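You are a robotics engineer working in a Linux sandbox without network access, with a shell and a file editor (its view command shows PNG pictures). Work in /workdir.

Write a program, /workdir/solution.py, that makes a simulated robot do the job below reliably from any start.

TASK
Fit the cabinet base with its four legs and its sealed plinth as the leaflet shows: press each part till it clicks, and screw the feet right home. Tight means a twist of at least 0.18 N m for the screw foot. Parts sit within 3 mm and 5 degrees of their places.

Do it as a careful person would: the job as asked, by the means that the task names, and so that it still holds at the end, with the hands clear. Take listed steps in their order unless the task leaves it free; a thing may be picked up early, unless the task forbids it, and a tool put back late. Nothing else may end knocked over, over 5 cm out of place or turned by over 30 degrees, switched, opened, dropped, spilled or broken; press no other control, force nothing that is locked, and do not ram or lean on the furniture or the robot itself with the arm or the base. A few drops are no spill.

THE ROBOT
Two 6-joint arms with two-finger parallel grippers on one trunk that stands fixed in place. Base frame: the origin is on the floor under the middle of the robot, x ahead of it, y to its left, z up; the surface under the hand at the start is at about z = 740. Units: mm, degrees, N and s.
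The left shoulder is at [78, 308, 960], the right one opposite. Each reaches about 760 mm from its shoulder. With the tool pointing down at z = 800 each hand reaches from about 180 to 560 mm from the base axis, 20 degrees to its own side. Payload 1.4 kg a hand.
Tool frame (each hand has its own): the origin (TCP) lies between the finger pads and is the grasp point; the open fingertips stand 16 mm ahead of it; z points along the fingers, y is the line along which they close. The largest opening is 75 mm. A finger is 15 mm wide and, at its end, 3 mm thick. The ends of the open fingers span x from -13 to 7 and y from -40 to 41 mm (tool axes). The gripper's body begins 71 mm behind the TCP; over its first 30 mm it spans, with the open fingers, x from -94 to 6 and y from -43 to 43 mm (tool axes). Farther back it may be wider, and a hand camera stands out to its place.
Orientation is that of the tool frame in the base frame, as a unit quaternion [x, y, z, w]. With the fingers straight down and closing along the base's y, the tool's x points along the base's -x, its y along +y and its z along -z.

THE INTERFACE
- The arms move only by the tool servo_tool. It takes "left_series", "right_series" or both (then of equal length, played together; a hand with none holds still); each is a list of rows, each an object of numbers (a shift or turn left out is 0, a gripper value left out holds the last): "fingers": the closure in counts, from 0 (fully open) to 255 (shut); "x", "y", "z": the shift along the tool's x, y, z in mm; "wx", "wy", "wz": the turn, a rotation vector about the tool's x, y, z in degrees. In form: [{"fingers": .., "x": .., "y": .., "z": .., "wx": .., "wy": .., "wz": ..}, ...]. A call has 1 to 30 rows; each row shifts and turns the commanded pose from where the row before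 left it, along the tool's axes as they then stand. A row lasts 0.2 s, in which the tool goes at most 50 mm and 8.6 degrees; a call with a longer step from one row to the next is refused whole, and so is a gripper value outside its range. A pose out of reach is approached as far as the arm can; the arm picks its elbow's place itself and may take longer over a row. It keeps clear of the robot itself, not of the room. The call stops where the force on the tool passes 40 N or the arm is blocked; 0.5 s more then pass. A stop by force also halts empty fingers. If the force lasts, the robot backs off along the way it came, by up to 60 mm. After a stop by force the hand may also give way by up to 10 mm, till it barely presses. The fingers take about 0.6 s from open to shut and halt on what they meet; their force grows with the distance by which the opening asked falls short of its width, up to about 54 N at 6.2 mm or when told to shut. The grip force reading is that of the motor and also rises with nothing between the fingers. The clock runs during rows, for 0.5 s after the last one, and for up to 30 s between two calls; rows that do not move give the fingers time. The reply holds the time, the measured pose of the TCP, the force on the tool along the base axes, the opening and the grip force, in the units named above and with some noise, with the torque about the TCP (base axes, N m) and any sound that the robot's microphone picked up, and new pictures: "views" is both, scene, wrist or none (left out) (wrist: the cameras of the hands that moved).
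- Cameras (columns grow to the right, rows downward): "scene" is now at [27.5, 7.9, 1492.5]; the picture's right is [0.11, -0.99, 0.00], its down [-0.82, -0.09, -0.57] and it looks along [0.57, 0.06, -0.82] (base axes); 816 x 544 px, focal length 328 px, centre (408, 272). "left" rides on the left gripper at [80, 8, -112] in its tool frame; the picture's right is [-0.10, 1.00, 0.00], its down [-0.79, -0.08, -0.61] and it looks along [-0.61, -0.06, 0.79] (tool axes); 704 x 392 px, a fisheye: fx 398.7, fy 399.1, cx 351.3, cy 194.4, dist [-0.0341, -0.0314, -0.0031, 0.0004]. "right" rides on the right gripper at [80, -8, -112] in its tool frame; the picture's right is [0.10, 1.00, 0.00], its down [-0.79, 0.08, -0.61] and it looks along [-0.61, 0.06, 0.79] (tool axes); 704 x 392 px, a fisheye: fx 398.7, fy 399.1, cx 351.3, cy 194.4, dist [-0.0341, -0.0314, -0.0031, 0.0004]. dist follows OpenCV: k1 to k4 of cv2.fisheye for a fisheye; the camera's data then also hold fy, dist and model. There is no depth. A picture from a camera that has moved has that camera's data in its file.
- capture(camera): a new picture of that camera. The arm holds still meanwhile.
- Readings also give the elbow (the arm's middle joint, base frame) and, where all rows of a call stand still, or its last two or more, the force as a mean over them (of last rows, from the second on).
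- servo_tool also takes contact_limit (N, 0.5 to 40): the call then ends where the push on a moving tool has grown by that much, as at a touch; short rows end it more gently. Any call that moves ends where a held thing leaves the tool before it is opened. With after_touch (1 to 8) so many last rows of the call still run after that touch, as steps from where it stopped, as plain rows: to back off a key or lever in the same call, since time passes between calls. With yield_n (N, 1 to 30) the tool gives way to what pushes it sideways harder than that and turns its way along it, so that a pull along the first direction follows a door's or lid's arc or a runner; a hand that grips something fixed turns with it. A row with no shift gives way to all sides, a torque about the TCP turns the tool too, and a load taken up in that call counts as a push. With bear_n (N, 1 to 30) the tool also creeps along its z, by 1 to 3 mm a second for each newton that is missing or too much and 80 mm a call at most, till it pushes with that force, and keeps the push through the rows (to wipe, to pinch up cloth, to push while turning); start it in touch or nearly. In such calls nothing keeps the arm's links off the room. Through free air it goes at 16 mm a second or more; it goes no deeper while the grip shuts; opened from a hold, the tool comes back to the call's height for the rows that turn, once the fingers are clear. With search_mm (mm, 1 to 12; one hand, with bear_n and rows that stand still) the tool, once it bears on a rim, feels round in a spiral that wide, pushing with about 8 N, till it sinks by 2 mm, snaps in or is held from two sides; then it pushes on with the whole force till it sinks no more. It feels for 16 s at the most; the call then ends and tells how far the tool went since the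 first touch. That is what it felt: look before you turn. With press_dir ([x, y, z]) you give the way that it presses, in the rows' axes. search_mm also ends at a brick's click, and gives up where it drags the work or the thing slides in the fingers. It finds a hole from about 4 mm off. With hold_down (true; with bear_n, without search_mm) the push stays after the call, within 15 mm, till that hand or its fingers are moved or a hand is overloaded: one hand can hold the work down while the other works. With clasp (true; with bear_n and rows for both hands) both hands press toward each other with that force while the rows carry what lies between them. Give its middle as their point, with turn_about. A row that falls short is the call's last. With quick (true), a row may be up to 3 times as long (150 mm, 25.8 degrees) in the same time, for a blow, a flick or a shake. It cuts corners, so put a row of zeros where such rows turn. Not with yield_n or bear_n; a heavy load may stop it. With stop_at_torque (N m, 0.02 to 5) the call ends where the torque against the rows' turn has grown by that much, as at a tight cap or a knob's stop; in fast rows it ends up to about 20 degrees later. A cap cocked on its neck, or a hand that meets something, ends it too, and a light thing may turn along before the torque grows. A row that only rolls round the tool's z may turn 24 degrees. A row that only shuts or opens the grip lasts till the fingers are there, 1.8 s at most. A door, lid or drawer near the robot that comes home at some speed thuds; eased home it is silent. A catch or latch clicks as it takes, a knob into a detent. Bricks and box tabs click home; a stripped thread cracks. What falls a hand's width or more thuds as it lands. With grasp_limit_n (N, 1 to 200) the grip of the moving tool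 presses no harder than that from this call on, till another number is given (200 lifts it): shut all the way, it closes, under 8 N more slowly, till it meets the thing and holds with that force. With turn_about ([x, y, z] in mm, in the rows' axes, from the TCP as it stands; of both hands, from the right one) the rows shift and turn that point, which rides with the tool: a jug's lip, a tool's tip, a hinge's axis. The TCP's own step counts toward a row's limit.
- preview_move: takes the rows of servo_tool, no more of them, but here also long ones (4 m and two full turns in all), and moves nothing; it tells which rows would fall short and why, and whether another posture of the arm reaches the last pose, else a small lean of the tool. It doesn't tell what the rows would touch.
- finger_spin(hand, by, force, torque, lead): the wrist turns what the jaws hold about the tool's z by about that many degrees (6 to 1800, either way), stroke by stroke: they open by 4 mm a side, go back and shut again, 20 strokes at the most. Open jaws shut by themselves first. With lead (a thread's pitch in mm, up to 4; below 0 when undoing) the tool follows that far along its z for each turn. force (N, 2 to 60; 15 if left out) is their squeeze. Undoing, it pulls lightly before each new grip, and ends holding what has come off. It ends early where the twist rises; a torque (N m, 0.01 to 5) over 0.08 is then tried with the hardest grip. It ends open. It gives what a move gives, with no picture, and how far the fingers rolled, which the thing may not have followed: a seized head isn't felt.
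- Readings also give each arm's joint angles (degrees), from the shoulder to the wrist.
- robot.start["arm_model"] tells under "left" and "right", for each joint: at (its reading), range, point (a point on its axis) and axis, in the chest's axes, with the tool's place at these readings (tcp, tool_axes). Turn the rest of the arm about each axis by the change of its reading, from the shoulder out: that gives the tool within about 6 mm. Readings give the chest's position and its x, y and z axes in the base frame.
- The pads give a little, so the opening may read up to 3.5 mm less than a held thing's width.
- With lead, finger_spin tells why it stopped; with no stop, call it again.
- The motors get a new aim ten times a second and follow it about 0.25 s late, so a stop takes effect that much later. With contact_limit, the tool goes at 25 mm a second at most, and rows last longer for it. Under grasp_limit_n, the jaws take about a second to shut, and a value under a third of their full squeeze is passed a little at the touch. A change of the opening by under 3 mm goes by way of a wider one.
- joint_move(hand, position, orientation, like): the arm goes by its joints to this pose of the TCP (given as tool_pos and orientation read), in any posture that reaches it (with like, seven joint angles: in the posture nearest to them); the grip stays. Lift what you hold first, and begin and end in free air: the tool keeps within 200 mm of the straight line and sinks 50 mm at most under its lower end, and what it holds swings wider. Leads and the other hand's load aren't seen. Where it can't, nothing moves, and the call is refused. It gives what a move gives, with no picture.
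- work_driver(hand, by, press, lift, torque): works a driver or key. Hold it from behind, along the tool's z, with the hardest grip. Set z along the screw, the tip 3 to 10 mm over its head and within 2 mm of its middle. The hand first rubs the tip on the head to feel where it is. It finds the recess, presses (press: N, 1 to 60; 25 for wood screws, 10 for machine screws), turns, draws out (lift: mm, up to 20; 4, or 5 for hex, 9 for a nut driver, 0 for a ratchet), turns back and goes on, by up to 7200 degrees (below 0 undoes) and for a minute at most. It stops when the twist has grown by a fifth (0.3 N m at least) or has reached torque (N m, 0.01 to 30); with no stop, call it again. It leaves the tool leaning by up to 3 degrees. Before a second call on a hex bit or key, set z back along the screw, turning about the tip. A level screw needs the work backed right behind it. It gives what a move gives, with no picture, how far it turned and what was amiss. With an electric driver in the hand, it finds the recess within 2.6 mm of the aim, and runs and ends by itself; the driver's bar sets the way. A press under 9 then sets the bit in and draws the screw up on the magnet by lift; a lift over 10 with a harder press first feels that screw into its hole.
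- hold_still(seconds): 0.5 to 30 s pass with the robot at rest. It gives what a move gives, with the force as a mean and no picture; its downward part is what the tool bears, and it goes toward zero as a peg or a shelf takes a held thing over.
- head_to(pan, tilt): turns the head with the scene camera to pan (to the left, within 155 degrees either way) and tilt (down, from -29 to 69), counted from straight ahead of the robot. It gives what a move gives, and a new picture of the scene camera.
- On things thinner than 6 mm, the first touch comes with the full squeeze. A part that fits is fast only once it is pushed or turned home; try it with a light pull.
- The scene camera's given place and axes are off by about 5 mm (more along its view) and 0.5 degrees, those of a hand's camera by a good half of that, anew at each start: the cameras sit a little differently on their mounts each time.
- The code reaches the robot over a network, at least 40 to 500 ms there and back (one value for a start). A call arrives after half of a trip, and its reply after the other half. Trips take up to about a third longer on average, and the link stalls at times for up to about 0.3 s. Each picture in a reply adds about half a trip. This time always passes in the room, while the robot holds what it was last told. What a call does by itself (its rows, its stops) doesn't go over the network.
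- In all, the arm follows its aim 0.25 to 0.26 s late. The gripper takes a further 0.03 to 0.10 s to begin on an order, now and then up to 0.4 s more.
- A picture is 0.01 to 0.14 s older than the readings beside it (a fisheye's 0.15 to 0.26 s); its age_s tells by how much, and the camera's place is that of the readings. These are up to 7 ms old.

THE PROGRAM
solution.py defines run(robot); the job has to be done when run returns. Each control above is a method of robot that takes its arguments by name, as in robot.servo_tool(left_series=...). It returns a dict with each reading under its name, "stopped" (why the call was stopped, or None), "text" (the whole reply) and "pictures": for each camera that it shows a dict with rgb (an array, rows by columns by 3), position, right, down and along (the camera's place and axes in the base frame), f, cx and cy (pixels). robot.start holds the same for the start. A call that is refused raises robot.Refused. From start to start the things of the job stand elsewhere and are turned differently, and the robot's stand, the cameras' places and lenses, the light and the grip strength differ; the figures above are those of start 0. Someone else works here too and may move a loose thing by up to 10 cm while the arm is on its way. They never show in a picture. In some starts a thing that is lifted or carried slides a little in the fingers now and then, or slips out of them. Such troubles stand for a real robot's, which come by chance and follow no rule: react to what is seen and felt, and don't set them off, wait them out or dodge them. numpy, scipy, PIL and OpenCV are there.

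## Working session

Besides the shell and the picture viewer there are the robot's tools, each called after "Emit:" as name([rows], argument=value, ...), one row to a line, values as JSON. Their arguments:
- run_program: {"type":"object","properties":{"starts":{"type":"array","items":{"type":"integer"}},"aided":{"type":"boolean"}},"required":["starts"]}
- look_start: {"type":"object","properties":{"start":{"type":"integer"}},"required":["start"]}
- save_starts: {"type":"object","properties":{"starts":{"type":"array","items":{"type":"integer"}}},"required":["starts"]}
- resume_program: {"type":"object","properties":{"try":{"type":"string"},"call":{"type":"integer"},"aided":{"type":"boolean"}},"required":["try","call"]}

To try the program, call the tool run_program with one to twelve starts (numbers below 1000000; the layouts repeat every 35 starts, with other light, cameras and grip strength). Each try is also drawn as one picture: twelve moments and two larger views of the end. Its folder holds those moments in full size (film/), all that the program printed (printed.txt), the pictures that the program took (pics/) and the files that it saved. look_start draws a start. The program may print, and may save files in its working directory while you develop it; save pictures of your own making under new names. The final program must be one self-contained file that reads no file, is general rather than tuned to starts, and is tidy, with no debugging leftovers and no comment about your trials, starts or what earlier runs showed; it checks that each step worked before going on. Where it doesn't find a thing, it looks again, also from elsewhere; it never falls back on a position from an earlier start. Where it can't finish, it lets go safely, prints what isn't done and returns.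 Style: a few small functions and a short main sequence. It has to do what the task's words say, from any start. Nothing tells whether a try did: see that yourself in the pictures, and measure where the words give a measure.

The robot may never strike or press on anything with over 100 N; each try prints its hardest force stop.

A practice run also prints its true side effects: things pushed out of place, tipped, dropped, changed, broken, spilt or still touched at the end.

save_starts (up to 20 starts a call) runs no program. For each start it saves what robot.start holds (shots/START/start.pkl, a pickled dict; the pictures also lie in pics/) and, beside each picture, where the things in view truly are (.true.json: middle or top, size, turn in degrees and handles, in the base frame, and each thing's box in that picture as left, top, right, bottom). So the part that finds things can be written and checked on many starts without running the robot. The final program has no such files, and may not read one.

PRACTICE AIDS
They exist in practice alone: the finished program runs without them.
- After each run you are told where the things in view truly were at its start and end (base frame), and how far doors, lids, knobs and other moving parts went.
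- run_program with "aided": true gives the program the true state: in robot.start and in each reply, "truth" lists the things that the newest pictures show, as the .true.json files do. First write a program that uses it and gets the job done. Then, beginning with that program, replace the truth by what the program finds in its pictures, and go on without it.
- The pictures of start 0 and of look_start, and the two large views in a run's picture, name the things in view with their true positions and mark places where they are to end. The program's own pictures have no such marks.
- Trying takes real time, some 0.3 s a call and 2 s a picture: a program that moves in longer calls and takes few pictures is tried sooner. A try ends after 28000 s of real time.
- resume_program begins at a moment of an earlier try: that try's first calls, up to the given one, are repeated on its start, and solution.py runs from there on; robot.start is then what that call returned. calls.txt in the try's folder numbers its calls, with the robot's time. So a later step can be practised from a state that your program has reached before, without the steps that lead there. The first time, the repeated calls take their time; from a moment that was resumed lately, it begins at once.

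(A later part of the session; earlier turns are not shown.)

```bash
cd /workdir; cat src/a_*.py src/b_*.py src/c_*.py
```

```text
"""Fits a cabinet base with four legs, two plinth clips, the plinth board and its sealing strip.

Every thing is found by matching a simple solid model of it to the edges in a picture.  The base
panel doubles as the target on which the arms and cameras are calibrated.  Parts are pressed home
by loading the arm's soft joints.  Units are mm, degrees and N; a pose is a 4 x 4 matrix.
"""
from contextlib import suppress
from copy import copy
from dataclasses import dataclass
from functools import cache
from itertools import permutations, product

import cv2
import numpy as np
from numpy.linalg import inv, norm, solve
from scipy.spatial import KDTree
from scipy.spatial.transform import Rotation

X, Y, Z = np.eye(3)
TABLE = 740.0


class Setback(Exception):
    """A step did not work out; it may be tried again."""


# ---------------------------------------------------------------- geometry

def unit(v):
    return v / (norm(v, axis=-1, keepdims=True) + 1e-12)


def pose(axes, origin):
    T = np.eye(4)
    T[:3, :3], T[:3, 3] = axes, origin
    return T


def shift(v):
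    return pose(np.eye(3), v)


def turn(v):
    """The pose turned by a rotation vector."""
    return pose(cv2.Rodrigues(np.radians(np.asarray(v, float)))[0], 0)


def twist(v):
    """The pose for six numbers: a rotation vector, then a shift."""
    return shift(v[3:6]) @ turn(v[:3])


def untwist(T):
    return np.r_[Rotation.from_matrix(T[:3, :3]).as_rotvec(degrees=True), T[:3, 3]]


def carry(T, points):
    return np.asarray(points) @ T[:3, :3].T + T[:3, 3]


def aligned(origin, z, y):
    """The pose with this z axis whose y axis is nearest to the given one."""
    x = unit(np.cross(y, z))
    return pose(np.c_[x, np.cross(unit(z), x), unit(z)], origin)


def level(T, height):
    """The upright pose at this height that is nearest to T."""
    return aligned([*T[:2, 3], height], Z, T[:3, 1])


def downward(yaw, pitch=0):
    """A tool that points down, its camera facing along yaw, pitched that way by some degrees."""
    return turn(Z * yaw) @ turn(Y * (180 - pitch))


def heading(v):
    return np.degrees(np.arctan2(v[1], v[0]))


def tilt(T):
    return np.degrees(np.arccos(np.clip(T[2, 2], -1, 1)))


def apart(A, B):
    return norm(A[:3, 3] - B[:3, 3])


def wrapped(angle):
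    return (angle + 180) % 360 - 180


# ---------------------------------------------------------------- solid models
# An edge sample is a row of point, tangent, outward direction and polarity
# (+1: brighter outside, -1: darker outside, 0: either).

def line_edge(a, b, outward, step, polarity=0):
    a, b = np.array(a, float), np.array(b, float)
    n = max(1, round(norm(b - a) / step))
    points = a + np.outer((np.arange(n) + 0.5) / n, b - a)
    return np.c_[points, np.tile(np.r_[unit(b - a), unit(np.array(outward)), polarity], (n, 1))]


def circle_edge(centre, radius, outward, upward, step, polarity=0):
    angles = np.linspace(0, 2 * np.pi, max(12, round(2 * np.pi * radius / step)), endpoint=False)
    radial = np.c_[np.cos(angles), np.sin(angles), 0 * angles]
    return np.c_[centre + radius * radial, np.cross(Z, radial),
                 unit(outward * radial + upward * Z), 0 * angles + polarity]


def polygon_edge(corners, step, polarity):
    corners = np.array(corners, float)
    return np.vstack([line_edge(a, b, (a + b) / 2 - corners.mean(0), step, polarity)
                      for a, b in zip(corners, np.roll(corners, 1, 0))])


def box_edges(box, step):
    limits = np.reshape(box, (3, 2))
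    middle, half = limits.mean(1), np.diff(limits)[:, 0] / 2
    edges = []
    for out in map(np.array, product((-1, 0, 1), repeat=3)):
        if abs(out).sum() == 2:
            at, along = middle + half * out, half * (out == 0)
            edges.append(line_edge(at - along, at + along, out, step))
    return np.vstack(edges)


class Shape:
    """A solid of rings (r0, r1, z0, z1, bevel of the top rim) about z and boxes (x0, x1, y0, y1, z0, z1)."""

    def __init__(self, name, rings=(), boxes=(), outline=1, step=3.0, rounding=0.0, marks=None, weight=0.3):
        self.name, self.rings, self.boxes = name, rings, boxes
        self.outline, self.step, self.marks, self.weight = outline, step, marks, weight
        pieces = [(box_edges(box, step), rounding) for box in boxes]
        for r0, r1, *ends, bevel in rings:
            pieces += [(circle_edge(z * Z, r, out, up, step), rounding + bevel * (out + up == 2))
                       for r, out in ((r0, -1), (r1, 1)) if r for z, up in zip(ends, (-1, 1))]
        rims = self.true_edges(np.vstack([np.c_[edge, [radius] * len(edge)] for edge, radius in pieces]))
        self.rims, self.points, self.rounding = rims[:, :10], rims[:, :3], rims[:, 10:]
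        self.bottom, self.top = self.points[:, 2].min(), self.points[:, 2].max()
        self.radius = norm(self.points, axis=1).max()

    def true_edges(self, edges):
        """Drops the seams between pieces, and makes creases sharp and point into the open."""
        out, side = edges[:, 6:9], np.cross(edges[:, 3:6], edges[:, 6:9])
        ways = np.array([out, side, -side])
        free = self.distance(edges[:, :3] + 0.3 * ways) > 0
        edges[:, 6:9] = (ways * free[..., None]).sum(0)
        edges[:, 10] *= free.all(0)
        return edges[free.sum(0) % 2 == 1]

    def distance(self, points):
        """Roughly how far the points lie outside the solid (below zero: inside)."""
        x, y, z = np.moveaxis(points, -1, 0)
        r, most = np.hypot(x, y), np.maximum.reduce
        parts = [most([(r0 or -99) - r, r - r1, z0 - z, z - z1]) for r0, r1, z0, z1, _ in self.rings]
        parts += [most([x0 - x, x - x1, y0 - y, y - y1, z0 - z, z - z1])
                  for x0, x1, y0, y1, z0, z1 in self.boxes]
        return np.minimum.reduce(parts)

    def blocks(self, starts, directions, reach=75.0, step=2.0):
        lengths = np.arange(1, reach, step, dtype=np.float32)[:, None, None]
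        return self.distance(np.float32(starts) + lengths * np.float32(directions)).min(0) < 0

    def edges(self, eye):
        """The edge samples that can be seen from a point."""
        if self.marks is not None:
            return self.marks
        edges = [np.c_[self.rims, self.rounding]]
        for (_, r, z0, z1, bevel), side in product(self.rings, (-1, 1)):
            if norm(eye[:2]) > r + 1:
                angle = np.arctan2(eye[1], eye[0]) + side * np.arccos(r / norm(eye[:2]))
                out = np.array([np.cos(angle), np.sin(angle), 0])
                flank = line_edge(r * out + z0 * Z, r * out + (z1 - bevel) * Z, out, self.step)
                edges.append(np.c_[flank, np.zeros(len(flank))])
        edges = np.vstack(edges)
        edges = edges[~self.blocks(edges[:, :3] + 0.4 * edges[:, 6:9], unit(eye - edges[:, :3]))]
        out, radius, sight = edges[:, 6:9], edges[:, 10:], unit(eye - edges[:, :3])
        normal = unit(np.cross(edges[:, 3:6], sight))
        share = (normal * out).sum(1, keepdims=True)
        normal, contour = normal * np.sign(share), abs(share[:, 0]) > 0.7
        edges[:, 9] = self.outline * (contour & ~self.blocks(edges[:, :3] + normal, -sight))
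        edges[:, :3] += radius * (np.where(contour[:, None], normal, out) - 1.41 * out)
        apart_from_contours = (sight @ sight[contour].T).max(1, initial=0) < np.cos(0.011)
        return edges[contour | apart_from_contours & (radius[:, 0] < 1.1), :10]


def knurled(shape, lobes, depth):
    """Makes a shape's widest rims wavy."""
    radii = norm(shape.points[:, :2], axis=1)
    for edge in (shape.rims[k] for k in np.flatnonzero(radii > radii.max() - 0.1)):
        radial, phase = unit(edge[:3] * [1, 1, 0]), lobes * np.arctan2(edge[1], edge[0])
        edge[:3] += depth * np.cos(phase) * radial
        edge[3:6] -= depth * lobes / radii.max() * np.sin(phase) * radial
    return shape


def rectangle(x, y0, y1):
    return [(-x, y0, 0), (x, y0, 0), (x, y1, 0), (-x, y1, 0)]


# The panel's frame lies on its top face, with y towards the blue (plinth) edge.
HOLES = [np.array([x, y, 0.0]) for y in (45, -100) for x in (-115, 115)]
PANEL = Shape("base panel", boxes=[(-160, 160, -140, 140, -18, 0)], marks=np.vstack(
    [polygon_edge(rectangle(160, -140, 140), 7, -1), polygon_edge(rectangle(150, 115, 133), 7, 1)]
    + [circle_edge(hole, 7.4, 1, 0, 3, 1) for hole in HOLES]))
SOCKET = Shape("leg socket", [(0, 7, -17.5, -6.5, 0), (0, 27.75, -6.5, -4.1, 0), (14.1, 19.4, -4.2, 16.5, 1.7)], step=2)
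TUBE = Shape("leg tube", [(0, 13.75, -38.6, -21.2, 0), (0, 18.85, -21.3, -17.1, 0), (10.05, 15.87, -17.2, 38.3, 1.3)],
             outline=0, step=2)
FOOT = knurled(Shape("screw foot", [(0, 9, -19, 4.7, 0), (0, 25.5, 4.7, 19, 0)], step=2, rounding=1), 16, 0.5)
CLIP = Shape("plinth clip", [(16.2, 19.75, -8, 8, 0)],
             [(-14.1, 14.1, 17, 29.4, -8, 8), (-14.1, 14.1, 33.9, 37.2, -8, 8),
              (-14.1, -10.85, 14, 36, -8, 8), (10.85, 14.1, 14, 36, -8, 8)], outline=0, step=2.5, rounding=0.35)
BOARD = Shape("plinth board", outline=0, weight=3, boxes=[(-160, 160, -8, 8, -46, 46)] + [
    (x - half, x + half, *rest) for x in (-115, 115) for half, *rest in
    [(13, -9.5, -8, 2, 34), (10, -15, -9, 2, 9), (10, -18, -15, -15, 9)]])
STRIP = Shape("sealing strip", outline=0, boxes=[(-162, 162, -10, 10, -8, 2.2), (-160, 160, -0.6, 0.6, 2, 7.4)])
TRAY = Shape("tray", boxes=[(-160, 160, -80, 80, -25, 0)], outline=0, step=10)
LEAFLET = Shape("leaflet", boxes=[(-215, 215, -3, 40, 0, 320)], step=40)
STAND = Shape("robot's stand", boxes=[(-200, 170, -405, 405, 780, 865)], step=40)
BODY = Shape("robot's body", step=40, boxes=[(-70, 70, -70, 70, 865, 1500)] + [
    (-20, 130, y - 70, y + 70, 865, 1040) for y in (-300, 300)])


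@dataclass(eq=False)
class Thing:
    shape: Shape
    T: np.ndarray
    seat: np.ndarray = None   # once it has been put in: the pose in the panel's frame at which it is home
    home: bool = False

    @property
    def at(self):
        return self.T[:3, 3]


# ---------------------------------------------------------------- pictures and model fitting

def sample(image, pixels):
    flat = np.float32(pixels).reshape(-1, pixels.shape[-2], 2)
    values = cv2.remap(image, flat, None, cv2.INTER_LINEAR, borderMode=cv2.BORDER_REPLICATE)
    return values.reshape(pixels.shape[:-1] + image.shape[2:])


class View:
    """A picture with its lens, the camera's pose and a mask of the pixels that can be used."""

    def __init__(self, picture):
        self.rgb = cv2.GaussianBlur(np.float32(picture["rgb"]), (0, 0), 0.7)
        self.focal = np.array([picture["f"], picture.get("fy", picture["f"])])
        self.centre = np.array([picture["cx"], picture["cy"]]) - 0.5
        self.lens = np.r_[picture["dist"][::-1], 1] if "dist" in picture else None
        self.T = aligned(picture["position"], np.array(picture["along"]), picture["down"])
        self.free = np.zeros(self.rgb.shape[:2], np.float32)
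        self.free[3:-3, 3:-3] = 1
        self.gradients = {}

    def project(self, points):
        local = (np.asarray(points) - self.T[:3, 3]) @ self.T[:3, :3]
        across, depth = local[..., :2], local[..., 2:]
        if self.lens is None:
            return across / np.maximum(depth, 1) * self.focal + self.centre
        radius = norm(across, axis=-1, keepdims=True) + 1e-9
        angle = np.minimum(np.arctan2(radius, depth), 1.3)
        return across / radius * angle * np.polyval(self.lens, angle ** 2) * self.focal + self.centre

    def rays(self, pixels):
        flat = (np.asarray(pixels) - self.centre) / self.focal
        radius = norm(flat, axis=-1, keepdims=True) + 1e-9
        angle = np.arctan(radius)
        for _ in range(0 if self.lens is None else 12):
            angle = radius / np.polyval(self.lens, angle ** 2)
        return np.concatenate([flat / radius * np.sin(angle), np.cos(angle)], -1) @ self.T[:3, :3].T

    def on_level(self, pixels, height):
        """Where the pixels' rays meet a level plane."""
        rays = self.rays(pixels)
        return self.T[:3, 3] + rays * (height - self.T[2, 3]) / np.minimum(rays[..., 2:], -0.01)

    def sees(self, points):
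        return sample(self.free, self.project(points)) > 0.9

    def tones(self, bare):
        """Maps of the picture's warmth and brightness, which are 0 and 1 at points of bare table."""
        colours = sample(self.rgb, self.project(bare))[self.sees(bare)]
        table = np.median(colours if len(colours) > 9 else self.rgb[self.free > 0], 0) + 10
        red, green, blue = np.moveaxis((self.rgb + 10) / table, 2, 0)
        return (red - blue) / (red + blue), green.copy()

    def slopes(self, blur):
        """The direction of the brightness gradient; its length nears 1 on a distinct edge."""
        if blur not in self.gradients:
            grey = cv2.GaussianBlur(np.sqrt(self.rgb.mean(2) + 20), (0, 0), blur)
            change = np.dstack(np.gradient(grey)[::-1]) * (blur + 1)
            size = np.sqrt((change ** 2).sum(2) + 0.15 ** 2)
            self.gradients[blur] = np.float32(change * (self.free / size)[..., None])
        return self.gradients[blur]

    def hide(self, points, margin):
        """Masks out the hull of some points."""
        hull = cv2.convexHull(np.int32(self.project(points).round()))
        cv2.fillConvexPoly(self.free, hull, 0)
        cv2.polylines(self.free, [hull], True, 0, 2 * margin)


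def moved_edges(edges, T):
    """Edge samples carried by a pose, or by each of a stack of poses."""
    turned = [edges[:, k:k + 3] @ np.swapaxes(T[..., :3, :3], -1, -2) for k in (0, 3, 6)]
    return np.concatenate([turned[0] + T[..., None, :3, 3], *turned[1:], 0 * turned[0][..., :1] + edges[:, 9:]], -1)


def unscreened(eye, points, screens):
    """Which of the points lie behind none of the screening things."""
    clear = np.ones(len(points), bool)
    for thing in screens:
        starts, sight, radius = carry(inv(thing.T), points), unit(eye - points) @ thing.T[:3, :3], thing.shape.radius
        near = clear & (norm(np.cross(starts, sight), axis=1) < radius)
        if near.any():
            starts, sight = starts[near], sight[near]
            skip = np.maximum(2, -(starts * sight).sum(1, keepdims=True) - radius)
            clear[near] = ~thing.shape.blocks(starts + skip * sight, sight, 2 * radius, 2 + radius / 50)
    return clear


def seen_edges(view, shape, T, screens=(), anywhere=False):
    """The shape's edge samples in the base frame, without those behind the screening things."""
    eye = view.T[:3, 3]
    edges = moved_edges(shape.edges(carry(inv(T), eye)), T)
    edges = edges[view.sees(edges[:, :3]) | anywhere]
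    return edges[unscreened(eye, edges[:, :3], screens)]


def edge_pixels(view, edges):
    """The samples' pixels, with the edges' tangents and outward normals in the picture."""
    points = edges[..., :3]
    at = view.project(points)
    along = unit(view.project(points + 0.1 * edges[..., 3:6]) - at)
    normal = along[..., ::-1] * [1, -1]
    normal[((view.project(points + 0.1 * edges[..., 6:9]) - at) * normal).sum(-1) < 0] *= -1
    return at, along, normal


def match_edges(view, edges, reach):
    """For each edge sample: its normal in the picture, the pixel of the likeliest edge along
    that normal, and how distinct that edge is (0 to 1)."""
    (at, along, normal), polarity = edge_pixels(view, edges), edges[:, 9:]
    steps = np.arange(-reach - 1.5, reach + 1.6, 0.5)
    line = at[:, None] + steps[:, None] * normal[:, None]
    colour = np.mean([sample(view.rgb, line + k * along[:, None]) for k in (-2.4, -0.8, 0.8, 2.4)], 0)
    change, steps = colour[:, 4:] - colour[:, :-4], steps[3:-3]
    size = norm(change, axis=2) / np.sqrt(colour[:, 2:-2].mean(2) + 20)
    before, here, after = size[:, :-2], size[:, 1:-1], size[:, 2:]
    peak = (here >= before) & (here > after) & (change[:, 1:-1].sum(2) * polarity >= 0)
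    merit = peak * np.sqrt(here) * np.exp(-0.7 * (steps / reach) ** 2)
    pick = np.arange(len(at)), merit.argmax(1)
    bend = np.minimum(before[pick] - 2 * here[pick] + after[pick], -1e-6)
    found = at + normal * (steps[pick[1]] + np.clip((before - after)[pick] / bend / 4, -1, 1))[:, None]
    distinct = peak[pick] * here[pick] ** 2 / (here[pick] ** 2 + 1)
    return normal, found, distinct * (sample(view.free, found) > 0.9)


def edge_slopes(view, edges, T):
    """How far (px) a twist of T moves each edge sample along its normal in the picture."""
    at, _, normal = edge_pixels(view, edges)
    moved = np.array([carry(T @ twist(step) @ inv(T), edges[:, :3]) for step in np.eye(6) * 0.01])
    return ((view.project(moved) - at) * normal).sum(2).T / 0.01


def edge_equations(view, edges, T, reach):
    """The misses (px) of the edge samples, their slopes and their weights."""
    normal, found, weight = match_edges(view, edges, reach)
    return ((view.project(edges[:, :3]) - found) * normal).sum(1), edge_slopes(view, edges, T), weight


@dataclass
class Fit:
    T: np.ndarray
    support: float           # the share of the model's edges that the pictures bear out
    information: np.ndarray  # the inverse covariance of a twist of T


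def fit(views, shape, T, spread, reaches=(8, 5, 3, 2), screens=(), prior=None):
    """Fits a shape's pose to the pictures' edges.  The spread tells how far the pose may stray
    from the prior one (else from T): turns about, and shifts along, the outer axes."""
    prior = T if prior is None else prior
    axes = np.kron(np.eye(2), prior[:3, :3].T) * spread
    stiffness = inv(axes @ axes.T + np.diag([0, 0, 50 * bool(shape.rings), 0, 0, 0]))
    for reach in reaches:
        sets = [(view, seen_edges(view, shape, T, screens)) for view in views]
        sets = [edge_equations(view, edges, T, reach) for view, edges in sets if len(edges) > 11]
        if not sets:
            return Fit(T, 0.0, stiffness)
        miss, slope, distinct = map(np.concatenate, zip(*sets))
        strayed, step = untwist(inv(prior) @ T), np.zeros(6)
        for scale in np.array([0.8, 0.5, 0.35, 0.3, 0.3]) * reach:
            weight = distinct / (1 + ((miss + slope @ step) / scale / 1.5) ** 2) ** 2 / (2 * scale) ** 2
            information = slope.T @ (slope * weight[:, None]) + stiffness
            step = -solve(information, slope.T @ (weight * miss) + stiffness @ strayed)
        T = T @ twist(step)
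    return Fit(T, float(np.mean(distinct * np.exp(-((miss + slope @ step) / 1.3) ** 2))), information)


def best_fit(fits):
    return max(fits, key=lambda found: found.support)


def likeliest(views, shape, T, moves, blur, count=1, screens=()):
    """Tries small moves of a shape against pictures; gives the best scores with their poses."""
    moves, score = np.array(moves), 0
    for view in views:
        edges = seen_edges(view, shape, T, screens, anywhere=True)
        edges = edges[::1 + len(edges) // 150]
        at, along, normal = edge_pixels(view, moved_edges(edges, moves))
        slopes = sample(view.slopes(blur), at) if len(edges) else at
        across, askew = (slopes * normal).sum(2), (slopes * along).sum(2)
        score += (np.where(edges[:, 9], across * edges[:, 9], abs(across)) - abs(askew) / 2).sum(1) / (len(edges) + 1)
    return [(score[k], moves[k] @ T) for k in np.argsort(-score)[:count]]


def disc(radius, step):
    """A grid of points on a level disc."""
    steps = np.arange(-(radius // step), radius // step + 1) * step
    return np.array([(x, y, 0) for x, y in product(steps, steps) if np.hypot(x, y) <= radius + step / 2])


def slide(view, shape, T, radius, blur, screens=()):
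    """Slides a shape across the picture by up to a radius (px); gives the best score and pose."""
    eye = aligned(view.T[:3, 3], T[:3, 3] - view.T[:3, 3], view.T[:3, 1])
    moves = eye @ np.array([turn(np.degrees(swing)) for swing in disc(radius, 1.5 * blur) / view.focal[0]]) @ inv(eye)
    return likeliest([view], shape, T, moves, blur, 1, screens)[0]
```

```bash
cd /workdir; cat src/d_*.py src/e_*.py
```

```text
# ---------------------------------------------------------------- one arm

JOINTS = [0, 1, 3, 4, 5, 6]                           # where the six joints are in the readings
UPRIGHT = np.array([0, 0, 90, 0, 90, 0])              # the readings from which angles count here
LINKS = np.array([(20, 0, 0), (0, 0, 264), (245, 0, 60), (74, 0, 0), (0, 0, 0)], float)
FLANGE = twist([0, 90, 0, 166.3, 0, -44])
STIFFNESS = np.radians([80, 80, 80, 11, 10, 10]) * 1000   # N mm a degree
SLACK = np.array([0.28, 0.7, 0.55, 0.42, 0.45, 0.42])     # lag from friction
BACKLASH = np.array([0.17, 0.05, 0, 0.02, 0.055, 0.065])
SAG = np.array([0, 0.18, 0, 0.5, 1.1, 0])                 # for each 100 mm of the hand's lever
FINGER = np.array([(16, -7, 2.5), (3, -16, 4.8), (-10, -25, 7), (-28, -40, 14),
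                   (-50, -70, 23), (-62, -94, 24)])   # sections: z, x of the back edge, thickness
OPEN = 75.0
PINCH = np.array([0, 0, 9.0])    # the point of the tool that is laid on a gripped thing


def finger_corners(side, opening, sections):
    return np.array([(x, side * (opening / 2 + y), z) for z, back, thick in sections
                     for x in np.linspace(6, back, 2 + int(-back // 12)) for y in (0, thick)])


@cache
def hand_balls(opening):
    """Balls (x, y, z, radius) that stand for the hand, in its tool frame."""
    fingers = np.vstack([finger_corners(side, opening, FINGER) for side in (-1, 1)])
    body = [(x, y, -82, 20) for x in (-12, -44, -76) for y in (-28, 0, 28)]
    return np.vstack([np.c_[fingers, np.zeros(len(fingers))], body,
                      [(-44, 0, -125, 34), (20, 0, -125, 14), (50, 0, -125, 14), (90, 0, -124, 27)]])


def rows_between(A, B):
    step = untwist(inv(A) @ B)
    count = int(max(norm(step[:3]) / 8.4, norm(step[3:]) / 48)) + 1
    marks = [twist(step * k / count) for k in range(count + 1)]
    return [dict(zip(("wx", "wy", "wz", "x", "y", "z"), untwist(inv(a) @ b).tolist()))
            for a, b in zip(marks, marks[1:])]


class Arm:
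    """One arm: its calibrated kinematics, its camera, and moves that allow for joint friction."""

    def __init__(self, robot, side):
        self.robot, self.side = robot, side
        self.outward = 1 if side == "left" else -1
        self.base = np.array([60, 300 * self.outward, 960.0])
        self.signs = np.array([-self.outward, 1, 1, 1, self.outward, -self.outward])
        ranges = np.array(robot.start["arm_model"][side]["range"])[JOINTS]
        self.limits = np.sort((ranges.T - UPRIGHT) * self.signs, 0)
        self.errors = np.zeros((4, 6))  # the joints' offsets and sags, twists of the base and the camera
        self.lean, self.play = np.zeros(6), np.zeros(6)   # taken-up friction and backlash
        self.held, self.grip, self.span = None, None, 0   # the thing in the hand, its pose there, its width
        self.clicks = 0
        self.read(robot.start)
        self.aim = self.q.copy()
        self.mount = inv(self.frames(self.q)[-1]) @ View(robot.start["pictures"][side]).T

    # kinematics

    def frames(self, q):
        T, frames = np.eye(4), []
        for link, axis, angle in zip([self.base, *LINKS], (Z, Y, Y, Y, Z, X), q):
            T = T @ pose(cv2.Rodrigues(axis * np.radians(angle))[0], link)
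            frames.append(T)
        return np.array(frames + [T @ FLANGE])

    def jacobian(self, q, point=(0, 0, 0)):
        """How a point of the tool (mm) and the tool's turn follow each joint, per radian."""
        frames = self.frames(q)
        axes = frames[range(6), :3, [2, 1, 1, 1, 2, 0]]
        return np.c_[np.cross(axes, carry(frames[-1], point) - frames[:6, :3, 3]), axes].T

    def sag(self, angles):
        return -(SAG + self.errors[1]) * self.jacobian(angles, (-35, 0, -100))[2] / 100

    def true_frames(self, q):
        angles = q + self.errors[0]
        mounting = shift(self.base) @ twist(self.errors[2]) @ shift(-self.base)
        return mounting @ self.frames(angles + self.sag(angles))

    def tool_at(self, q):
        return self.true_frames(q)[-1]

    def camera_at(self, q):
        return self.tool_at(q) @ twist(self.errors[3]) @ self.mount

    @property
    def tool(self):
        return self.tool_at(self.q + self.play)

    def joints_for(self, T, margin=0.0):
        """The joint angles for a tool pose, or None where it is out of reach."""
        flange = inv(shift(self.base) @ twist(self.errors[2])) @ T @ inv(FLANGE)
        wrist = flange[:3, 3]
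        plane = turn(Z * heading(wrist))[:3, :3].T
        wrist, (ahead, across, _) = plane @ wrist, (plane @ flange[:3, :3]).T
        pitch, yaw = np.degrees([np.arctan2(-ahead[2], ahead[0]), np.arcsin(ahead[1] * 0.999999)])
        pitch = wrapped(pitch - 45) + 45
        across = (turn(Y * pitch) @ turn(Z * yaw))[:3, :3].T @ across
        span = wrist - LINKS[0] - turn(Y * pitch)[:3, :3] @ LINKS[3]
        upper, fore, length = norm(LINKS[1]), norm(LINKS[2]), norm(span)
        if not 100 < length < upper + fore - 1 - 2.5 * margin:
            return None
        rise = heading(span[::2])
        lift = np.degrees(np.arccos((upper ** 2 + length ** 2 - fore ** 2) / (2 * upper * length)))
        droop = np.degrees(np.arccos((fore ** 2 + length ** 2 - upper ** 2) / (2 * fore * length)))
        shoulder, forearm = 90 - rise - lift, droop - rise + heading(LINKS[2, ::2])
        angles = np.array([-heading(plane[:, 0]), shoulder, forearm - shoulder, pitch - forearm,
                           yaw, heading(across[1:])])
        q = angles - self.errors[0] - self.sag(angles)
        return q if ((q > self.limits[0] + margin) & (q < self.limits[1] - margin)).all() else None

    def reach(self, T):
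        q = self.joints_for(T)
        if q is None:
            raise Setback(f"out of the {self.side} arm's reach")
        return q

    def line(self, A, B, step=10.0, margin=0.0):
        """The joint angles along a straight move of the tool, or None."""
        way = untwist(inv(A) @ B)
        count = int(max(norm(way[3:]), 3 * norm(way[:3])) / step) + 1
        path = [self.joints_for(A @ twist(way * (k + 1) / count), margin) for k in range(count)]
        return None if any(q is None for q in path) else path

    def balls(self, q, opening):
        frames = self.true_frames(q)
        hand, (elbow, wrist, knuckle) = hand_balls(round(opening)), frames[2:5, :3, 3]
        links = np.vstack([np.linspace(elbow, wrist, 5), knuckle, knuckle + 40 * frames[4, :3, 2]])
        return np.vstack([np.c_[carry(frames[-1], hand[:, :3]), hand[:, 3]], np.c_[links, [42] * 7]])

    # talking to the robot

    def read(self, reply):
        q = (np.array(reply[self.side + "_joint angles"])[JOINTS] - UPRIGHT) * self.signs
        slope = np.radians(self.jacobian(q)[:3])
        miss = reply[self.side + "_tool_pos"] - self.frames(q)[-1, :3, 3]
        self.q = q + slope.T @ solve(slope @ slope.T + 12 * np.eye(3), miss)
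        self.width = reply[self.side + "_grip_width"]
        self.force = np.array(reply.get(self.side + "_mean force", reply[self.side + "_force"]))
        self.torque = np.array(reply[self.side + "_torque"])
        self.clicks += any(sound in reply["text"] for sound in ("snap", "click")) - ("pop" in reply["text"])

    def send(self, aims, opening=None, rest=1, **options):
        """Leads the command through these joint angles, one to a row."""
        poses = [self.frames(aim)[-1] for aim in [self.aim, *aims]]
        rows = [row for A, B in zip(poses, poses[1:]) for row in rows_between(A, B)]
        rows += [{"x": 0.0} for _ in range(rest)]
        if opening is not None:
            rows[0]["fingers"] = round(255 * (1 - min(opening, OPEN) / OPEN))
        for aim in aims:
            lean = self.lean + aim - self.aim
            self.aim, self.lean = aim, np.clip(lean, -SLACK, SLACK)
            self.play = np.clip(self.play - (lean - self.lean), -BACKLASH, BACKLASH)
        for first in range(0, len(rows), 30):
            reply = self.robot.servo_tool(**{self.side + "_series": rows[first:first + 30]}, **options)
            self.read(reply)
            if reply["stopped"]:
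                self.aim, self.lean = self.q.copy(), np.zeros(6)
                return reply["stopped"]
        return None

    def lead_for(self, q, point, force, torque=(0, 0, 0)):
        """How far the command has to lead for a point of the tool to exert a force and torque (N mm)."""
        return self.jacobian(q, point).T @ np.r_[force, torque] / STIFFNESS

    def burden(self, q):
        return self.lead_for(q, self.grip[:3, 3], self.held.shape.weight * Z) if self.held else np.zeros(6)

    def follow(self, path, opening=None, load=None, **options):
        """Moves through these joint angles, each joint led by as much as friction holds it back.
        A load is a further lead that builds up against a contact; a move without one ends in
        free air, and so tells how far the robot's command has drifted."""
        aims, lean, last = [], self.lean, self.q + self.play
        for q in path:
            lean = np.clip(lean + SLACK * (q - last) / 0.1, -SLACK, SLACK)
            aims.append(q + (0 if load is None else load) + self.burden(q) + lean * (1 + BACKLASH / SLACK))
            last = q
        stopped = self.send(aims, opening, **options)
        if stopped and "stop_at_torque" not in options:
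            raise Setback(f"the {self.side} arm was {stopped}")
        if load is None:
            self.aim = self.aim + 0.6 * np.clip(self.q + self.play - last, -1.5, 1.5)
        return stopped

    def move(self, T, step=10.0, opening=None, load=None):
        """Moves the tool straight to a pose, by a step (mm) a row."""
        path = self.line(self.tool, T, step)
        if path is None:
            raise Setback(f"out of the {self.side} arm's reach")
        self.follow(path, opening, load)

    def settle(self, T, within=2.0):
        for _ in range(3):
            if apart(T, self.tool) > within:
                self.move(T)

    def hop(self, T):
        """Lifts the tool and lowers it straight to a pose.  Every joint comes in from one side,
        so that friction acts alike in each hop."""
        end = self.reach(T)
        way = 3 * (end - self.reach(shift(-5 * Z) @ T))
        detour = np.where(way < -0.02, -1, 1) * np.maximum(2 * SLACK - 0.75 * abs(way), 0)
        shares = np.linspace(1, 0, 9)[:, None]
        self.follow([end + way / 2, *(end + shares * way + np.maximum(shares - 0.25, 0) / 0.75 * detour)])

    def relax(self):
        self.send(list(np.linspace(self.aim, self.q, 3)[1:]))
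        self.lean = np.zeros(6)

    def set_fingers(self, opening, **options):
        self.send([], opening, rest=2, **options)

    def look(self):
        view = View(self.robot.capture(camera=self.side)["pictures"][self.side])
        view.q = self.q + self.play
        return self.register(view, self.width)

    def hide_in(self, view):
        """Masks this arm in another camera's view."""
        balls = self.balls(self.q, self.width)
        corners = balls[:, None, :3] + balls[:, None, 3:] * np.vstack([np.eye(3), -np.eye(3)])
        for piece in (corners[:-20], corners[-20:-7], corners[-7:]):
            view.hide(piece.reshape(-1, 3), 3)
        return view

    def register(self, view, opening, margin=3):
        """Gives a view its calibrated pose and masks the hand in it."""
        view.T, view.tool = self.camera_at(view.q), self.tool_at(view.q)
        for side, k in product((-1, 1), range(len(FINGER) - 1)):
            view.hide(carry(view.tool, finger_corners(side, opening, FINGER[k:k + 2])), margin)
        view.hide(carry(view.tool, list(product((6, -94), (-62, 0, 62), (-61, -100)))), margin)
        return view


# ---------------------------------------------------------------- the bench: keeping clear

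READY = np.array([0, 0, 15, 65, 0, 0.0])    # a posture with the hand high above the bench
STRETCHED = np.array([-180, -180, -55, -180, -70, -180])   # no route goes below these joint angles
CHANCE = np.random.default_rng(0)


class Bench:
    """The arms and what is known of the things around them."""

    def __init__(self, robot):
        self.robot = robot
        self.arms = [Arm(robot, "left"), Arm(robot, "right")]
        self.things = [Thing(STAND, np.eye(4))]
        self.panel = None
        self.table, self.bare = None, None    # the table's corners, and the points of it that lie bare
        self.scene_error = np.eye(4)

    def other(self, arm):
        return self.arms[arm is self.arms[0]]

    def all(self, *shapes):
        return [thing for thing in self.things if thing.shape in shapes]

    def around(self, thing):
        """The other things that may hide some of this one."""
        return [other for other in self.things
                if other is not thing and apart(other.T, thing.T) < other.shape.radius + thing.shape.radius + 100]

    def lose(self, thing):
        self.things.remove(thing)
        return Setback(f"the {thing.shape.name} is not where it was")

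    def clearance(self, balls, ignore=()):
        """For each set of balls, the gap to the table and to the things on it."""
        balls = np.array(balls)
        gaps = np.minimum(balls[..., 2] - TABLE, BODY.distance(balls[..., :3])) - balls[..., 3]
        for thing in self.things:
            if thing in ignore or any(thing is arm.held for arm in self.arms):
                continue
            near = norm(balls[..., :3] - thing.at, axis=-1) < thing.shape.radius + 70
            if near.any():
                gap = thing.shape.distance(carry(inv(thing.T), balls[near][:, :3])) - balls[near][:, 3]
                gaps[near] = np.minimum(gaps[near], gap)
        return gaps.min(-1)

    def move_panel(self, T):
        change = T @ inv(self.panel.T)
        for thing in self.things:
            if thing.seat is not None:
                thing.T = change @ thing.T

    def scene(self):
        view = View(self.robot.capture(camera="scene")["pictures"]["scene"])
        view.T = view.T @ self.scene_error
        for arm in self.arms:
            arm.hide_in(view)
        view.hide(STAND.points, 4)
        return view


def gap_between(some, others):
    return (norm(some[..., None, :3] - others[:, :3], axis=-1) - some[..., 3:] - others[:, 3]).min((-1, -2))


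def loaded_balls(arm, q, opening):
    """The arm's balls, with those of the thing that it holds."""
    balls = arm.balls(q, opening)
    if arm.held is None:
        return balls
    points = arm.held.shape.points
    points = carry(arm.tool_at(q) @ arm.grip, points[::max(3, len(points) // 150)])
    return np.vstack([balls, np.c_[points, np.full(len(points), 2)]])


def joint_path(start, goal, step):
    count = int(np.max(abs(goal - start) * [1.4, 1.4, 1, 0.8, 0.7, 0.6]) / step) + 2
    share = np.arange(1, count + 1) / count
    return list(start + np.outer(share - np.sin(2 * np.pi * share) / 9, goal - start))


def ways_up(arm, q):
    """This posture and some above it."""
    T = arm.tool_at(q)
    inward = unit((arm.base - T[:3, 3]) * [1, 1, 0])
    raised = [arm.joints_for(shift(up * Z + back * inward) @ T, 1)
              for up, back in ((50, 0), (50, 30), (110, 0), (110, 50), (160, 100))]
    ready = [np.r_[q[0], READY[1:5], q[5]], np.r_[q[0], -20, 25, 50, 0, q[5]]]
    return [q] + [posture for posture in raised if posture is not None] + ready


def ways_round(arm, start, goal):
    """Some random postures on the first half of a way."""
    postures = start + np.outer(CHANCE.uniform(0, 0.6, 10), goal - start) + CHANCE.normal(0, 14, (10, 6))
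    return list(np.clip(postures - [0, 10, 0, 0, 0, 0], np.maximum(arm.limits[0] + 4, STRETCHED), arm.limits[1] - 4))


def route(bench, arm, goal, opening):
    """A short route by way of two postures that keeps clear of everything."""
    other = bench.other(arm)
    other_balls = loaded_balls(other, other.q, other.width)[::-2]

    def gaps(path):
        balls = np.array([loaded_balls(arm, q, opening) for q in path])
        return np.minimum(bench.clearance(balls), gap_between(balls[:, ::-2], other_balls))

    def wanted_gap(q):
        T = arm.tool_at(q)
        return min(18, *(gap - 3 + apart(T, end) / 9 for end, gap in ends))

    def clear(a, b):
        path = joint_path(a, b, 3)
        return all((gaps(part) > [wanted_gap(q) for q in part]).all() for part in (path[::-5], path))

    ends = list(zip((arm.tool_at(arm.q), arm.tool_at(goal)), gaps([arm.q, goal])))
    exits, entries, new_exits, new_entries = [], [], ways_up(arm, arm.q), ways_up(arm, goal)
    for _ in range(12):
        new_exits = [q for q in new_exits if len(exits) < 12 and clear(arm.q, q)]
        new_entries = [q for q in new_entries if len(entries) < 20 and clear(goal, q)]
        entries += new_entries
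        routes = [[arm.q, a, b, goal] for a, b in [*product(new_exits, entries), *product(exits, new_entries)]]
        for stops in sorted(routes, key=lambda stops: norm(np.diff(stops, axis=0), axis=1).sum()):
            if clear(*stops[1:3]):
                return stops
        exits += new_exits
        new_exits, new_entries = ways_round(arm, arm.q, goal), ways_round(arm, goal, arm.q)
    raise Setback(f"no clear route for the {arm.side} arm")


def travel(bench, arm, goal, opening=None):
    """Takes the arm through free air to these joint angles."""
    stops = route(bench, arm, goal, max(arm.width, opening or 0))
    step = 4.5 if arm.held else 7
    arm.follow([q for a, b in zip(stops, stops[1:]) if a is not b for q in joint_path(a, b, step)], opening)


def park(bench, arm):
    goal = READY + [75 * arm.outward, 0, 0, 0, 0, 0]
    if abs(goal - arm.q).max() > 5:
        travel(bench, arm, goal)


def vantages(bench, arm, point, distances, gap=30):
    """Postures in free air from which the hand's camera looks at a point."""
    other = bench.other(arm)
    other_balls, postures = loaded_balls(other, other.q, other.width), []
    for yaw, pitch, lean, distance in product(range(-150, 151, 30), (-15, 5, 25), (-25, 0, 25), distances):
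        T = shift(point) @ downward(yaw, pitch) @ turn(X * lean)
        q = arm.joints_for(T @ shift(distance * np.array([0.42, 0, -0.9]) - arm.mount[:3, 3]), 6)
        if q is not None and arm.tool_at(q)[2, 3] > TABLE + 125:
            balls = arm.balls(q, OPEN)
            if min(bench.clearance(balls), gap_between(balls, other_balls)) > gap:
                postures.append(q)
    return postures
```

```bash
cd /workdir; cat src/h_*.py src/i_*.py
```

```text
# ---------------------------------------------------------------- picking things up

@dataclass(eq=False)
class Grip:
    T: np.ndarray   # the tool's pose in the thing's frame
    width: float
    cost: float

    @property
    def opening(self):
        return min(OPEN, self.width + 20)


def grips_at(point, width, pitches, yaws=(0,), cost=0):
    return [Grip(shift(point) @ downward(yaw, pitch) @ shift(-PINCH), width, cost + abs(pitch) / 2)
            for yaw, pitch in product(yaws, pitches)]


def grips_along(shape, height, width, yaws):
    """Grips across a long thing; the hand may lean further where it is nearer to an end."""
    body = hand_balls(width)[-13:]
    grips = [grip for x in range(-80, 81, 40)
             for grip in grips_at((x, 0, height), width, range(-30, 71, 10), yaws, abs(x) / 2)]
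    return [grip for grip in grips if (shape.distance(carry(grip.T, body[:, :3])) > body[:, 3]).all()]


STEEP = range(-30, 61, 15)
GRIPS = {SOCKET: grips_at(8.5 * Z, 38, range(-40, 71, 10)) + grips_at(-5.5 * Z, 56, range(60, 301, 10)),
         TUBE: grips_at(24 * Z, 32, range(-135, 136, 15)),
         FOOT: grips_at(13 * Z, 51, range(-180, 180, 10)),
         CLIP: grips_at(2.5 * Z, 39.5, STEEP, (70, 90, 110, 250, 270, 290))
         + grips_at((0, 8.7, 2.5), 57, STEEP, (0, 180)),
         BOARD: grips_along(BOARD, 28, 16, (0, 180)),
         STRIP: grips_along(STRIP, 1, 20, (0,))}
SYMMETRIES = {SOCKET: SPINS, TUBE: SPINS, FOOT: SPINS, CLIP: [np.eye(4), turn(Y * 180)],
              BOARD: [np.eye(4)], STRIP: [np.eye(4), turn(Z * 180)]}


def above(T, height):
    """A tool pose raised in the plane between its fingers."""
    return shift(height * unit(Z - T[:3, 1] * T[2, 1])) @ T


def awkwardness(bench, arm, T, opening, ignore, rise):
    """A cost for working at a tool pose, coming from some way above it (infinite: impossible)."""
    if T[2, 2] > -0.3 or abs(T[2, 1]) > 0.6 or arm.joints_for(T, 4) is None:
        return np.inf
    postures = [arm.joints_for(above(T, up), 4) for up in (0, rise / 2, rise)]
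    if any(q is None for q in postures):
        return np.inf
    balls = np.array([arm.balls(q, opening) for q in postures])
    tips = norm(balls[0, :, :3] - T[:3, 3], axis=1) < 55
    gap = min(bench.clearance(balls[:, tips], ignore).min() + 5, bench.clearance(balls[:, ~tips], ignore).min())
    room = np.min([np.array(postures) - arm.limits[0], arm.limits[1] - postures])
    stretch = max(0, -30 - min(q[2] for q in postures))
    return np.inf if gap < 4 else 100 / min(gap, 15) + 100 / room + stretch + abs(postures[0][4:]).sum() / 15


def ways_to_hold(bench, thing, T, rise=50, holds=None):
    """For each (arm, grip) that can take or leave a thing at a pose: the least cost, and that one
    of the thing's equivalent poses which has it."""
    ways = {}
    for arm, grip in holds or product(bench.arms, GRIPS[thing.shape]):
        for same in (T @ symmetry for symmetry in SYMMETRIES[thing.shape]):
            cost = awkwardness(bench, arm, same @ grip.T, grip.opening, [thing], rise) + grip.cost / 2
            if cost < ways.get((arm, grip), [np.inf])[0]:
                ways[arm, grip] = cost, same
    return ways


SLIPS = np.array([shift(PINCH + (x, 0, z)) @ turn(Y * angle) @ shift(-PINCH)
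                  for x, z, _ in disc(12, 1.5) for angle in (-12, -6, 0, 6, 12)])


def check_grip(arm, views):
    """Sees how the held thing sits in the fingers; the first view is the arm's own."""
    shape, views = arm.held.shape, [copy(view) for view in views]
    spread = 1, 5, 1 + 3 * (shape is CLIP and arm.width < 45), 5, 0.5 * len(views) ** 2, 5
    for view in views:
        view.T = inv(views[0].tool) @ view.T
    found = fit(views, shape, arm.grip, spread, (4, 3, 2))
    for angle in (-7.5, 0, 7.5) if shape in (FOOT, CLIP) else (0,):
        for _, guess in likeliest(views, shape, arm.grip @ turn(Z * angle), SLIPS, 2, 3):
            slipped = fit(views, shape, guess, spread, (7, 5, 3, 2, 2), prior=arm.grip)
            found = slipped if slipped.support > found.support + 0.01 else found
    [show(f'h{k}', v, [(shape, found.T)]) for k, v in enumerate(views)]; print('  inhand', round(found.support, 2), untwist(inv(arm.grip) @ found.T), arm.width)  #DBG
    if found.support < 0.25:
        raise Setback(f"the {shape.name} has moved in the fingers")
    arm.grip = found.T


def approach(bench, arm, T):
    """Takes the open hand to above a pose, with the other arm out of the way."""
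    park(bench, bench.other(arm))
    travel(bench, arm, arm.reach(above(T, 50)), OPEN)


def look_again(bench, arm, thing):
    """Sees from close by exactly where a loose thing is."""
    view, shape, screens = arm.look(), thing.shape, bench.around(thing)
    poses = [slide(view, shape, thing.T @ turn(Z * angle), 30, 1.5, screens)[1] for angle in (-7.5, 0, 7.5) if shape.rings]
    spread = (3, 3, 3, 6, 6, 1.5) if shape in LEGS else (0.3, 0.3, 3 if shape.rings else 0.5, 4, 4, 1)
    found = best_fit(fit([view], shape, T, spread, screens=screens, prior=thing.T) for T in [thing.T, *poses])
    show('p', view, [(shape, found.T)]); print('pick', shape.name, arm.side, thing.at, round(tilt(thing.T)), round(found.support, 2), untwist(inv(thing.T) @ found.T))  #DBG
    if found.support < 0.33:
        raise bench.lose(thing)
    thing.T = aligned(found.T[:3, 3], found.T[:3, 2], thing.T[:3, 1]) if shape in LEGS else found.T


def take_hold(bench, arm, thing, grip):
    arm.move(thing.T @ grip.T, 8, grip.opening)
    arm.settle(thing.T @ grip.T)
    if apart(arm.tool, thing.T @ grip.T) > 5:
        raise bench.lose(thing)
    arm.set_fingers(0)
    arm.send([], rest=2)
    print('  grip', arm.width, untwist(inv(thing.T @ grip.T) @ arm.tool))  #DBG
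    if abs(arm.width + 1 - grip.width) > 4:
        raise bench.lose(thing)
    arm.held, arm.grip, arm.span = thing, inv(grip.T), arm.width


def pick_up(bench, arm, thing, grip):
    approach(bench, arm, thing.T @ grip.T)
    look_again(bench, arm, thing)
    take_hold(bench, arm, thing, grip)
    arm.move(above(arm.tool, 45), 8)
    if thing.shape.rings:
        check_grip(arm, [arm.look()])


def withdraw(arm, rise=50):
    """Lifts the hand, or draws it back where it cannot reach any higher."""
    paths = (arm.line(arm.tool, above(arm.tool @ shift(-back * Z), rise - back)) for back in (0, rise / 2, rise))
    arm.follow(next(filter(None, paths), []))


def let_go(arm):
    """Eases off, opens the fingers and lifts them clear."""
    arm.relax()
    if arm.held:
        arm.held.T, arm.held = arm.tool @ arm.grip, None
    arm.set_fingers(arm.width + 20)
    withdraw(arm)


# ---------------------------------------------------------------- changing the grip

RESTS = {SOCKET: (27, 113), TUBE: (0, 93), FOOT: (52,)}   # the tilts at which parts lie still


def resting_places(bench, thing):
    """Some random poses in which a thing would rest on a free part of the bench."""
    shape, bare = thing.shape, KDTree(bench.bare[:, :2])
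    supports = [None] * 8 + bench.all(PANEL) + bench.all(TRAY) * (not shape.rings)
    for support in CHANCE.choice(supports, 3000):
        spot = carry(support.T, CHANCE.uniform(-1, 1, 3) * [60, 30, 0]) if support else CHANCE.choice(bench.bare)
        T = standing(shape, turn(Z * CHANCE.uniform(0, 360)) @ turn(Y * CHANCE.choice(RESTS.get(shape, [0]))), spot)
        points = carry(T, shape.points[::10])
        if support or bare.query((points[:, None] + disc(25, 25))[..., :2])[0].max() < 12:
            if all(other.shape.distance(carry(inv(other.T), points)).min() > 25
                   for other in bench.things if other not in (thing, support)):
                yield T


def set_down(bench, arm, T):
    """Leaves the held thing at rest in a pose."""
    travel(bench, arm, arm.reach(above(T @ inv(arm.grip), 40)))
    arm.hop(shift(4 * Z) @ T @ inv(arm.grip))
    arm.move(shift(-5 * Z) @ arm.tool, 1.5, load=0)
    thing = arm.held
    let_go(arm)
    thing.T, thing.seat = T, None


def cheapest(first, second):
    """The least cost of a hold that two sets of ways have in common, and that hold."""
    return min(((first[hold][0] + second[hold][0], hold) for hold in first if hold in second),
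               key=lambda way: way[0], default=(np.inf, None))


def regrip(bench, thing, now, wanted):
    """Puts a thing down so that it comes nearer to being held in one of the wanted ways."""
    onward, hold = dict(wanted), None
    for k, T in zip(range(150), resting_places(bench, thing)):
        ways = ways_to_hold(bench, thing, T)
        rest = 100 + cheapest(ways, onward)[0]
        for hold, (cost, same) in ways.items():
            if cost + rest < onward.get(hold, [np.inf])[0]:
                onward[hold] = cost + rest, same
        cost, hold = cheapest(now, onward)
        if cost < 200 + 6 * k:
            break
    if hold is None:
        raise Setback(f"there is no way to bring the {thing.shape.name} to its place")
    print('regrip', k, round(cost), hold[0].side, round(180 - tilt(hold[1].T)), hold[1].width, onward[hold][1][:3, 3], round(tilt(onward[hold][1])))  #DBG
    thing.T = now[hold][1]
    pick_up(bench, hold[0], thing, hold[1])
    set_down(bench, hold[0], onward[hold][1])


# ---------------------------------------------------------------- putting a part in its seat

PLINTH = [93.3 * Y]
SEATS = {shape: [shift(place + height * Z) for place in places] for shape, height, places in (   # in the leaflet's order
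    (SOCKET, 6.5, HOLES), (TUBE, 45, HOLES), (CLIP, 36, HOLES[:2]), (FOOT, 82, HOLES), (BOARD, 46, PLINTH), (STRIP, 91, PLINTH))}
DEPTH = {SOCKET: 11, TUBE: 17, CLIP: 55.5, FOOT: 21.5, BOARD: 13.5, STRIP: 8}   # how far a part goes in


def offset(bench, arm, seat):
    """How far the held thing's lower end is from its place in the seat."""
    tip = arm.held.shape.bottom * Z
    return carry(arm.tool @ arm.grip, tip) - carry(bench.panel.T @ seat, tip)


def panel_in(bench, view):
    """The panel's pose as a view has it; once the plinth board is home, that has the last word."""
    T, held = bench.panel.T, [Thing(arm.held.shape, arm.tool @ arm.grip) for arm in bench.arms if arm.held]
    for thing in bench.all(PANEL) + [board for board in bench.all(BOARD) if board.home]:
        screens = held + [other for other in bench.things if other.home and other is not thing]
        spread, prior = (1, 1, 0.5, 2, 2, 1), T @ thing.seat
        if thing is bench.panel:
            spread, prior = (0.3, 0.3, 0.5, 3, 3, 1), level(T, TABLE + 18)
        found = fit([view], thing.shape, T @ thing.seat, spread, screens=screens, prior=prior)
        show('t' + thing.shape.name[0], view, [(thing.shape, found.T)]); print('  ' + thing.shape.name[-5:], round(found.support, 2), untwist(inv(T @ thing.seat) @ found.T))  #DBG
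        if found.support > 0.35:
            T = found.T @ inv(thing.seat)
    if T is bench.panel.T:
        raise Setback("the panel is not where it was")
    return T


def sight(bench, arm):
    """Looks at the panel and at the held thing; the other hand watches a long one too."""
    views = [arm.look()]
    bench.move_panel(panel_in(bench, views[0]))
    if not arm.held.shape.rings:
        views.append(arm.hide_in(bench.other(arm).look()))
        views[1].T = bench.panel.T @ inv(panel_in(bench, views[1])) @ views[1].T
    check_grip(arm, views)


def post_watcher(bench, arm):
    """Takes the other hand to where it best sees the held thing and the panel."""
    watcher = bench.other(arm)
    blank = watcher.look()

    def doubt(q):
        view, total = copy(blank), 0
        view.T, view.free = watcher.camera_at(q), blank.free.copy()
        arm.hide_in(view)
        held = Thing(arm.held.shape, shift(-20 * Z) @ arm.tool @ arm.grip)
        for thing, screens in ((held, []), (bench.panel, [held])):
            edges = seen_edges(view, thing.shape, thing.T, screens)
            slopes = edge_slopes(view, edges, held.T) / [1, 1, 2.5, 1, 1, 0.5]
            total += np.trace(inv(slopes.T @ slopes + 0.1 * np.eye(6)))
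        return total

    for q in sorted(vantages(bench, watcher, carry(arm.tool, arm.grip[:3, 3]) - 20 * Z, (270, 350), 40), key=doubt)[:5]:
        try:
            print('watch', q, doubt(q))  #DBG
            return travel(bench, watcher, q, OPEN)
        except Setback:
            continue
    raise Setback("the other hand cannot watch")


def hover(bench, arm, seat):
    """Brings the held thing above its seat; gives the handiest of the seat's equivalent poses."""
    thing, rise = arm.held, DEPTH[arm.held.shape] + 25
    hold = arm, Grip(inv(arm.grip), arm.width, 0)
    ways = ways_to_hold(bench, thing, bench.panel.T @ seat, rise, [hold])
    if not ways:
        raise Setback(f"the {thing.shape.name} sits badly in the fingers")
    stand_off = 15 * Y * (thing.shape is BOARD)
    travel(bench, arm, arm.reach(ways[hold][1] @ shift(stand_off) @ inv(arm.grip) + shift(rise * Z) - np.eye(4)))
    if not thing.shape.rings:
        post_watcher(bench, arm)
    seat = inv(bench.panel.T) @ ways[hold][1]
    sight(bench, arm)
    return seat


def misfit(bench, arm, seat):
    """How far sideways of their places the held thing's ends are."""
    shape = arm.held.shape
    ends = [shape.bottom * Z] if shape.rings else [115 * X, -115 * X]
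    return norm((carry(arm.tool @ arm.grip, ends) - carry(bench.panel.T @ seat, ends))[:, :2], axis=1).max()


def enter(bench, arm, seat):
    """Dips the held thing into the seat's mouth, trying round about it until it slips in."""
    shape, depth, clicks = arm.held.shape, DEPTH[arm.held.shape], arm.clicks
    for k in range(12):
        poised = shift((depth + 4) * Z + carry(turn(Z * 137.5 * k), np.sqrt(max(k - 1, 0)) * X)) @ seat
        for _ in range(5):
            arm.hop(bench.panel.T @ poised @ inv(arm.grip))
            if misfit(bench, arm, poised) < 1.2:
                sight(bench, arm)
            state(bench, arm, poised, 'poised')  #DBG
            if misfit(bench, arm, poised) < 0.9:
                break
        arm.move(shift(-(9 + offset(bench, arm, poised)[2]) * Z) @ arm.tool, 1.5, load=0)
        state(bench, arm, seat, f'dip {k}')  #DBG
        arm.send([arm.aim + arm.lead_for(arm.q, carry(arm.grip, shape.bottom * Z), -(7 if shape is STRIP else 3) * Z)])
        state(bench, arm, seat, f'bear {k}')  #DBG
        miss = offset(bench, arm, seat)
        if thread_takes(bench, arm, seat) if shape is FOOT else arm.clicks > clicks or miss[2] < depth - 4 and norm(miss[:2]) < 4:
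            return
        arm.relax()
    raise Setback(f"the {shape.name} does not go in")


def push(bench, arm, seat, force):
    """Bears down on the held thing with a force, following it down."""
    height = max(offset(bench, arm, seat)[2] - 3, 0)
    q = arm.reach(shift(height * Z) @ bench.panel.T @ seat @ inv(arm.grip))
    arm.send([q + arm.lead_for(q, carry(arm.grip, arm.held.shape.bottom * Z), -force * Z)] * 2)
    state(bench, arm, seat, f'push {force}')  #DBG


def press_home(bench, arm, seat, clicks):
    """Presses harder and harder until there are more than so many clicks, or the thing is at its stop."""
    if offset(bench, arm, seat)[2] > 12:
        arm.move(shift(5 * Z) @ bench.panel.T @ seat @ inv(arm.grip), 5, load=0)
    for force in range(4, 13 if arm.held.shape in (CLIP, BOARD) else 29, 4):
        if arm.clicks <= clicks:
            push(bench, arm, seat, force)
    return arm.clicks > clicks


def inspect(bench, arm, thing):
    """Looks at a thing in its seat; gives the twist that leads from home to where it is."""
    view, shape, screens = arm.look(), thing.shape, bench.around(thing)
    bench.move_panel(panel_in(bench, view))
    home = bench.panel.T @ thing.seat
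    heights = [shift(up * Z) for up in np.arange(-1, DEPTH[shape] + 2)]
    angles = {FOOT: (-7.5, 0, 7.5), CLIP: range(-180, 180, 6)}.get(shape, [0])
    poses = [guess for angle in angles for guess in likeliest([view], shape, home @ turn(Z * angle), heights, 2, 1, screens)]
    spread = (0.3, 0.3, 5, 0.5, 0.5, 4) if shape.rings else (1, 1, 0.5, 1, 1, 3)
    found = best_fit(fit([view], shape, T, spread, (5, 3, 2), screens) for _, T in sorted(poses, key=lambda guess: guess[0])[-3:])
    show('f', view, [(shape, found.T)]); print('  inspect', shape.name, round(found.support, 2), untwist(inv(home) @ found.T), tr(shape, home[:3, 3]))  #DBG
    if found.support < 0.33:
        raise bench.lose(thing)
    thing.T = found.T
    return untwist(inv(home) @ found.T)
```

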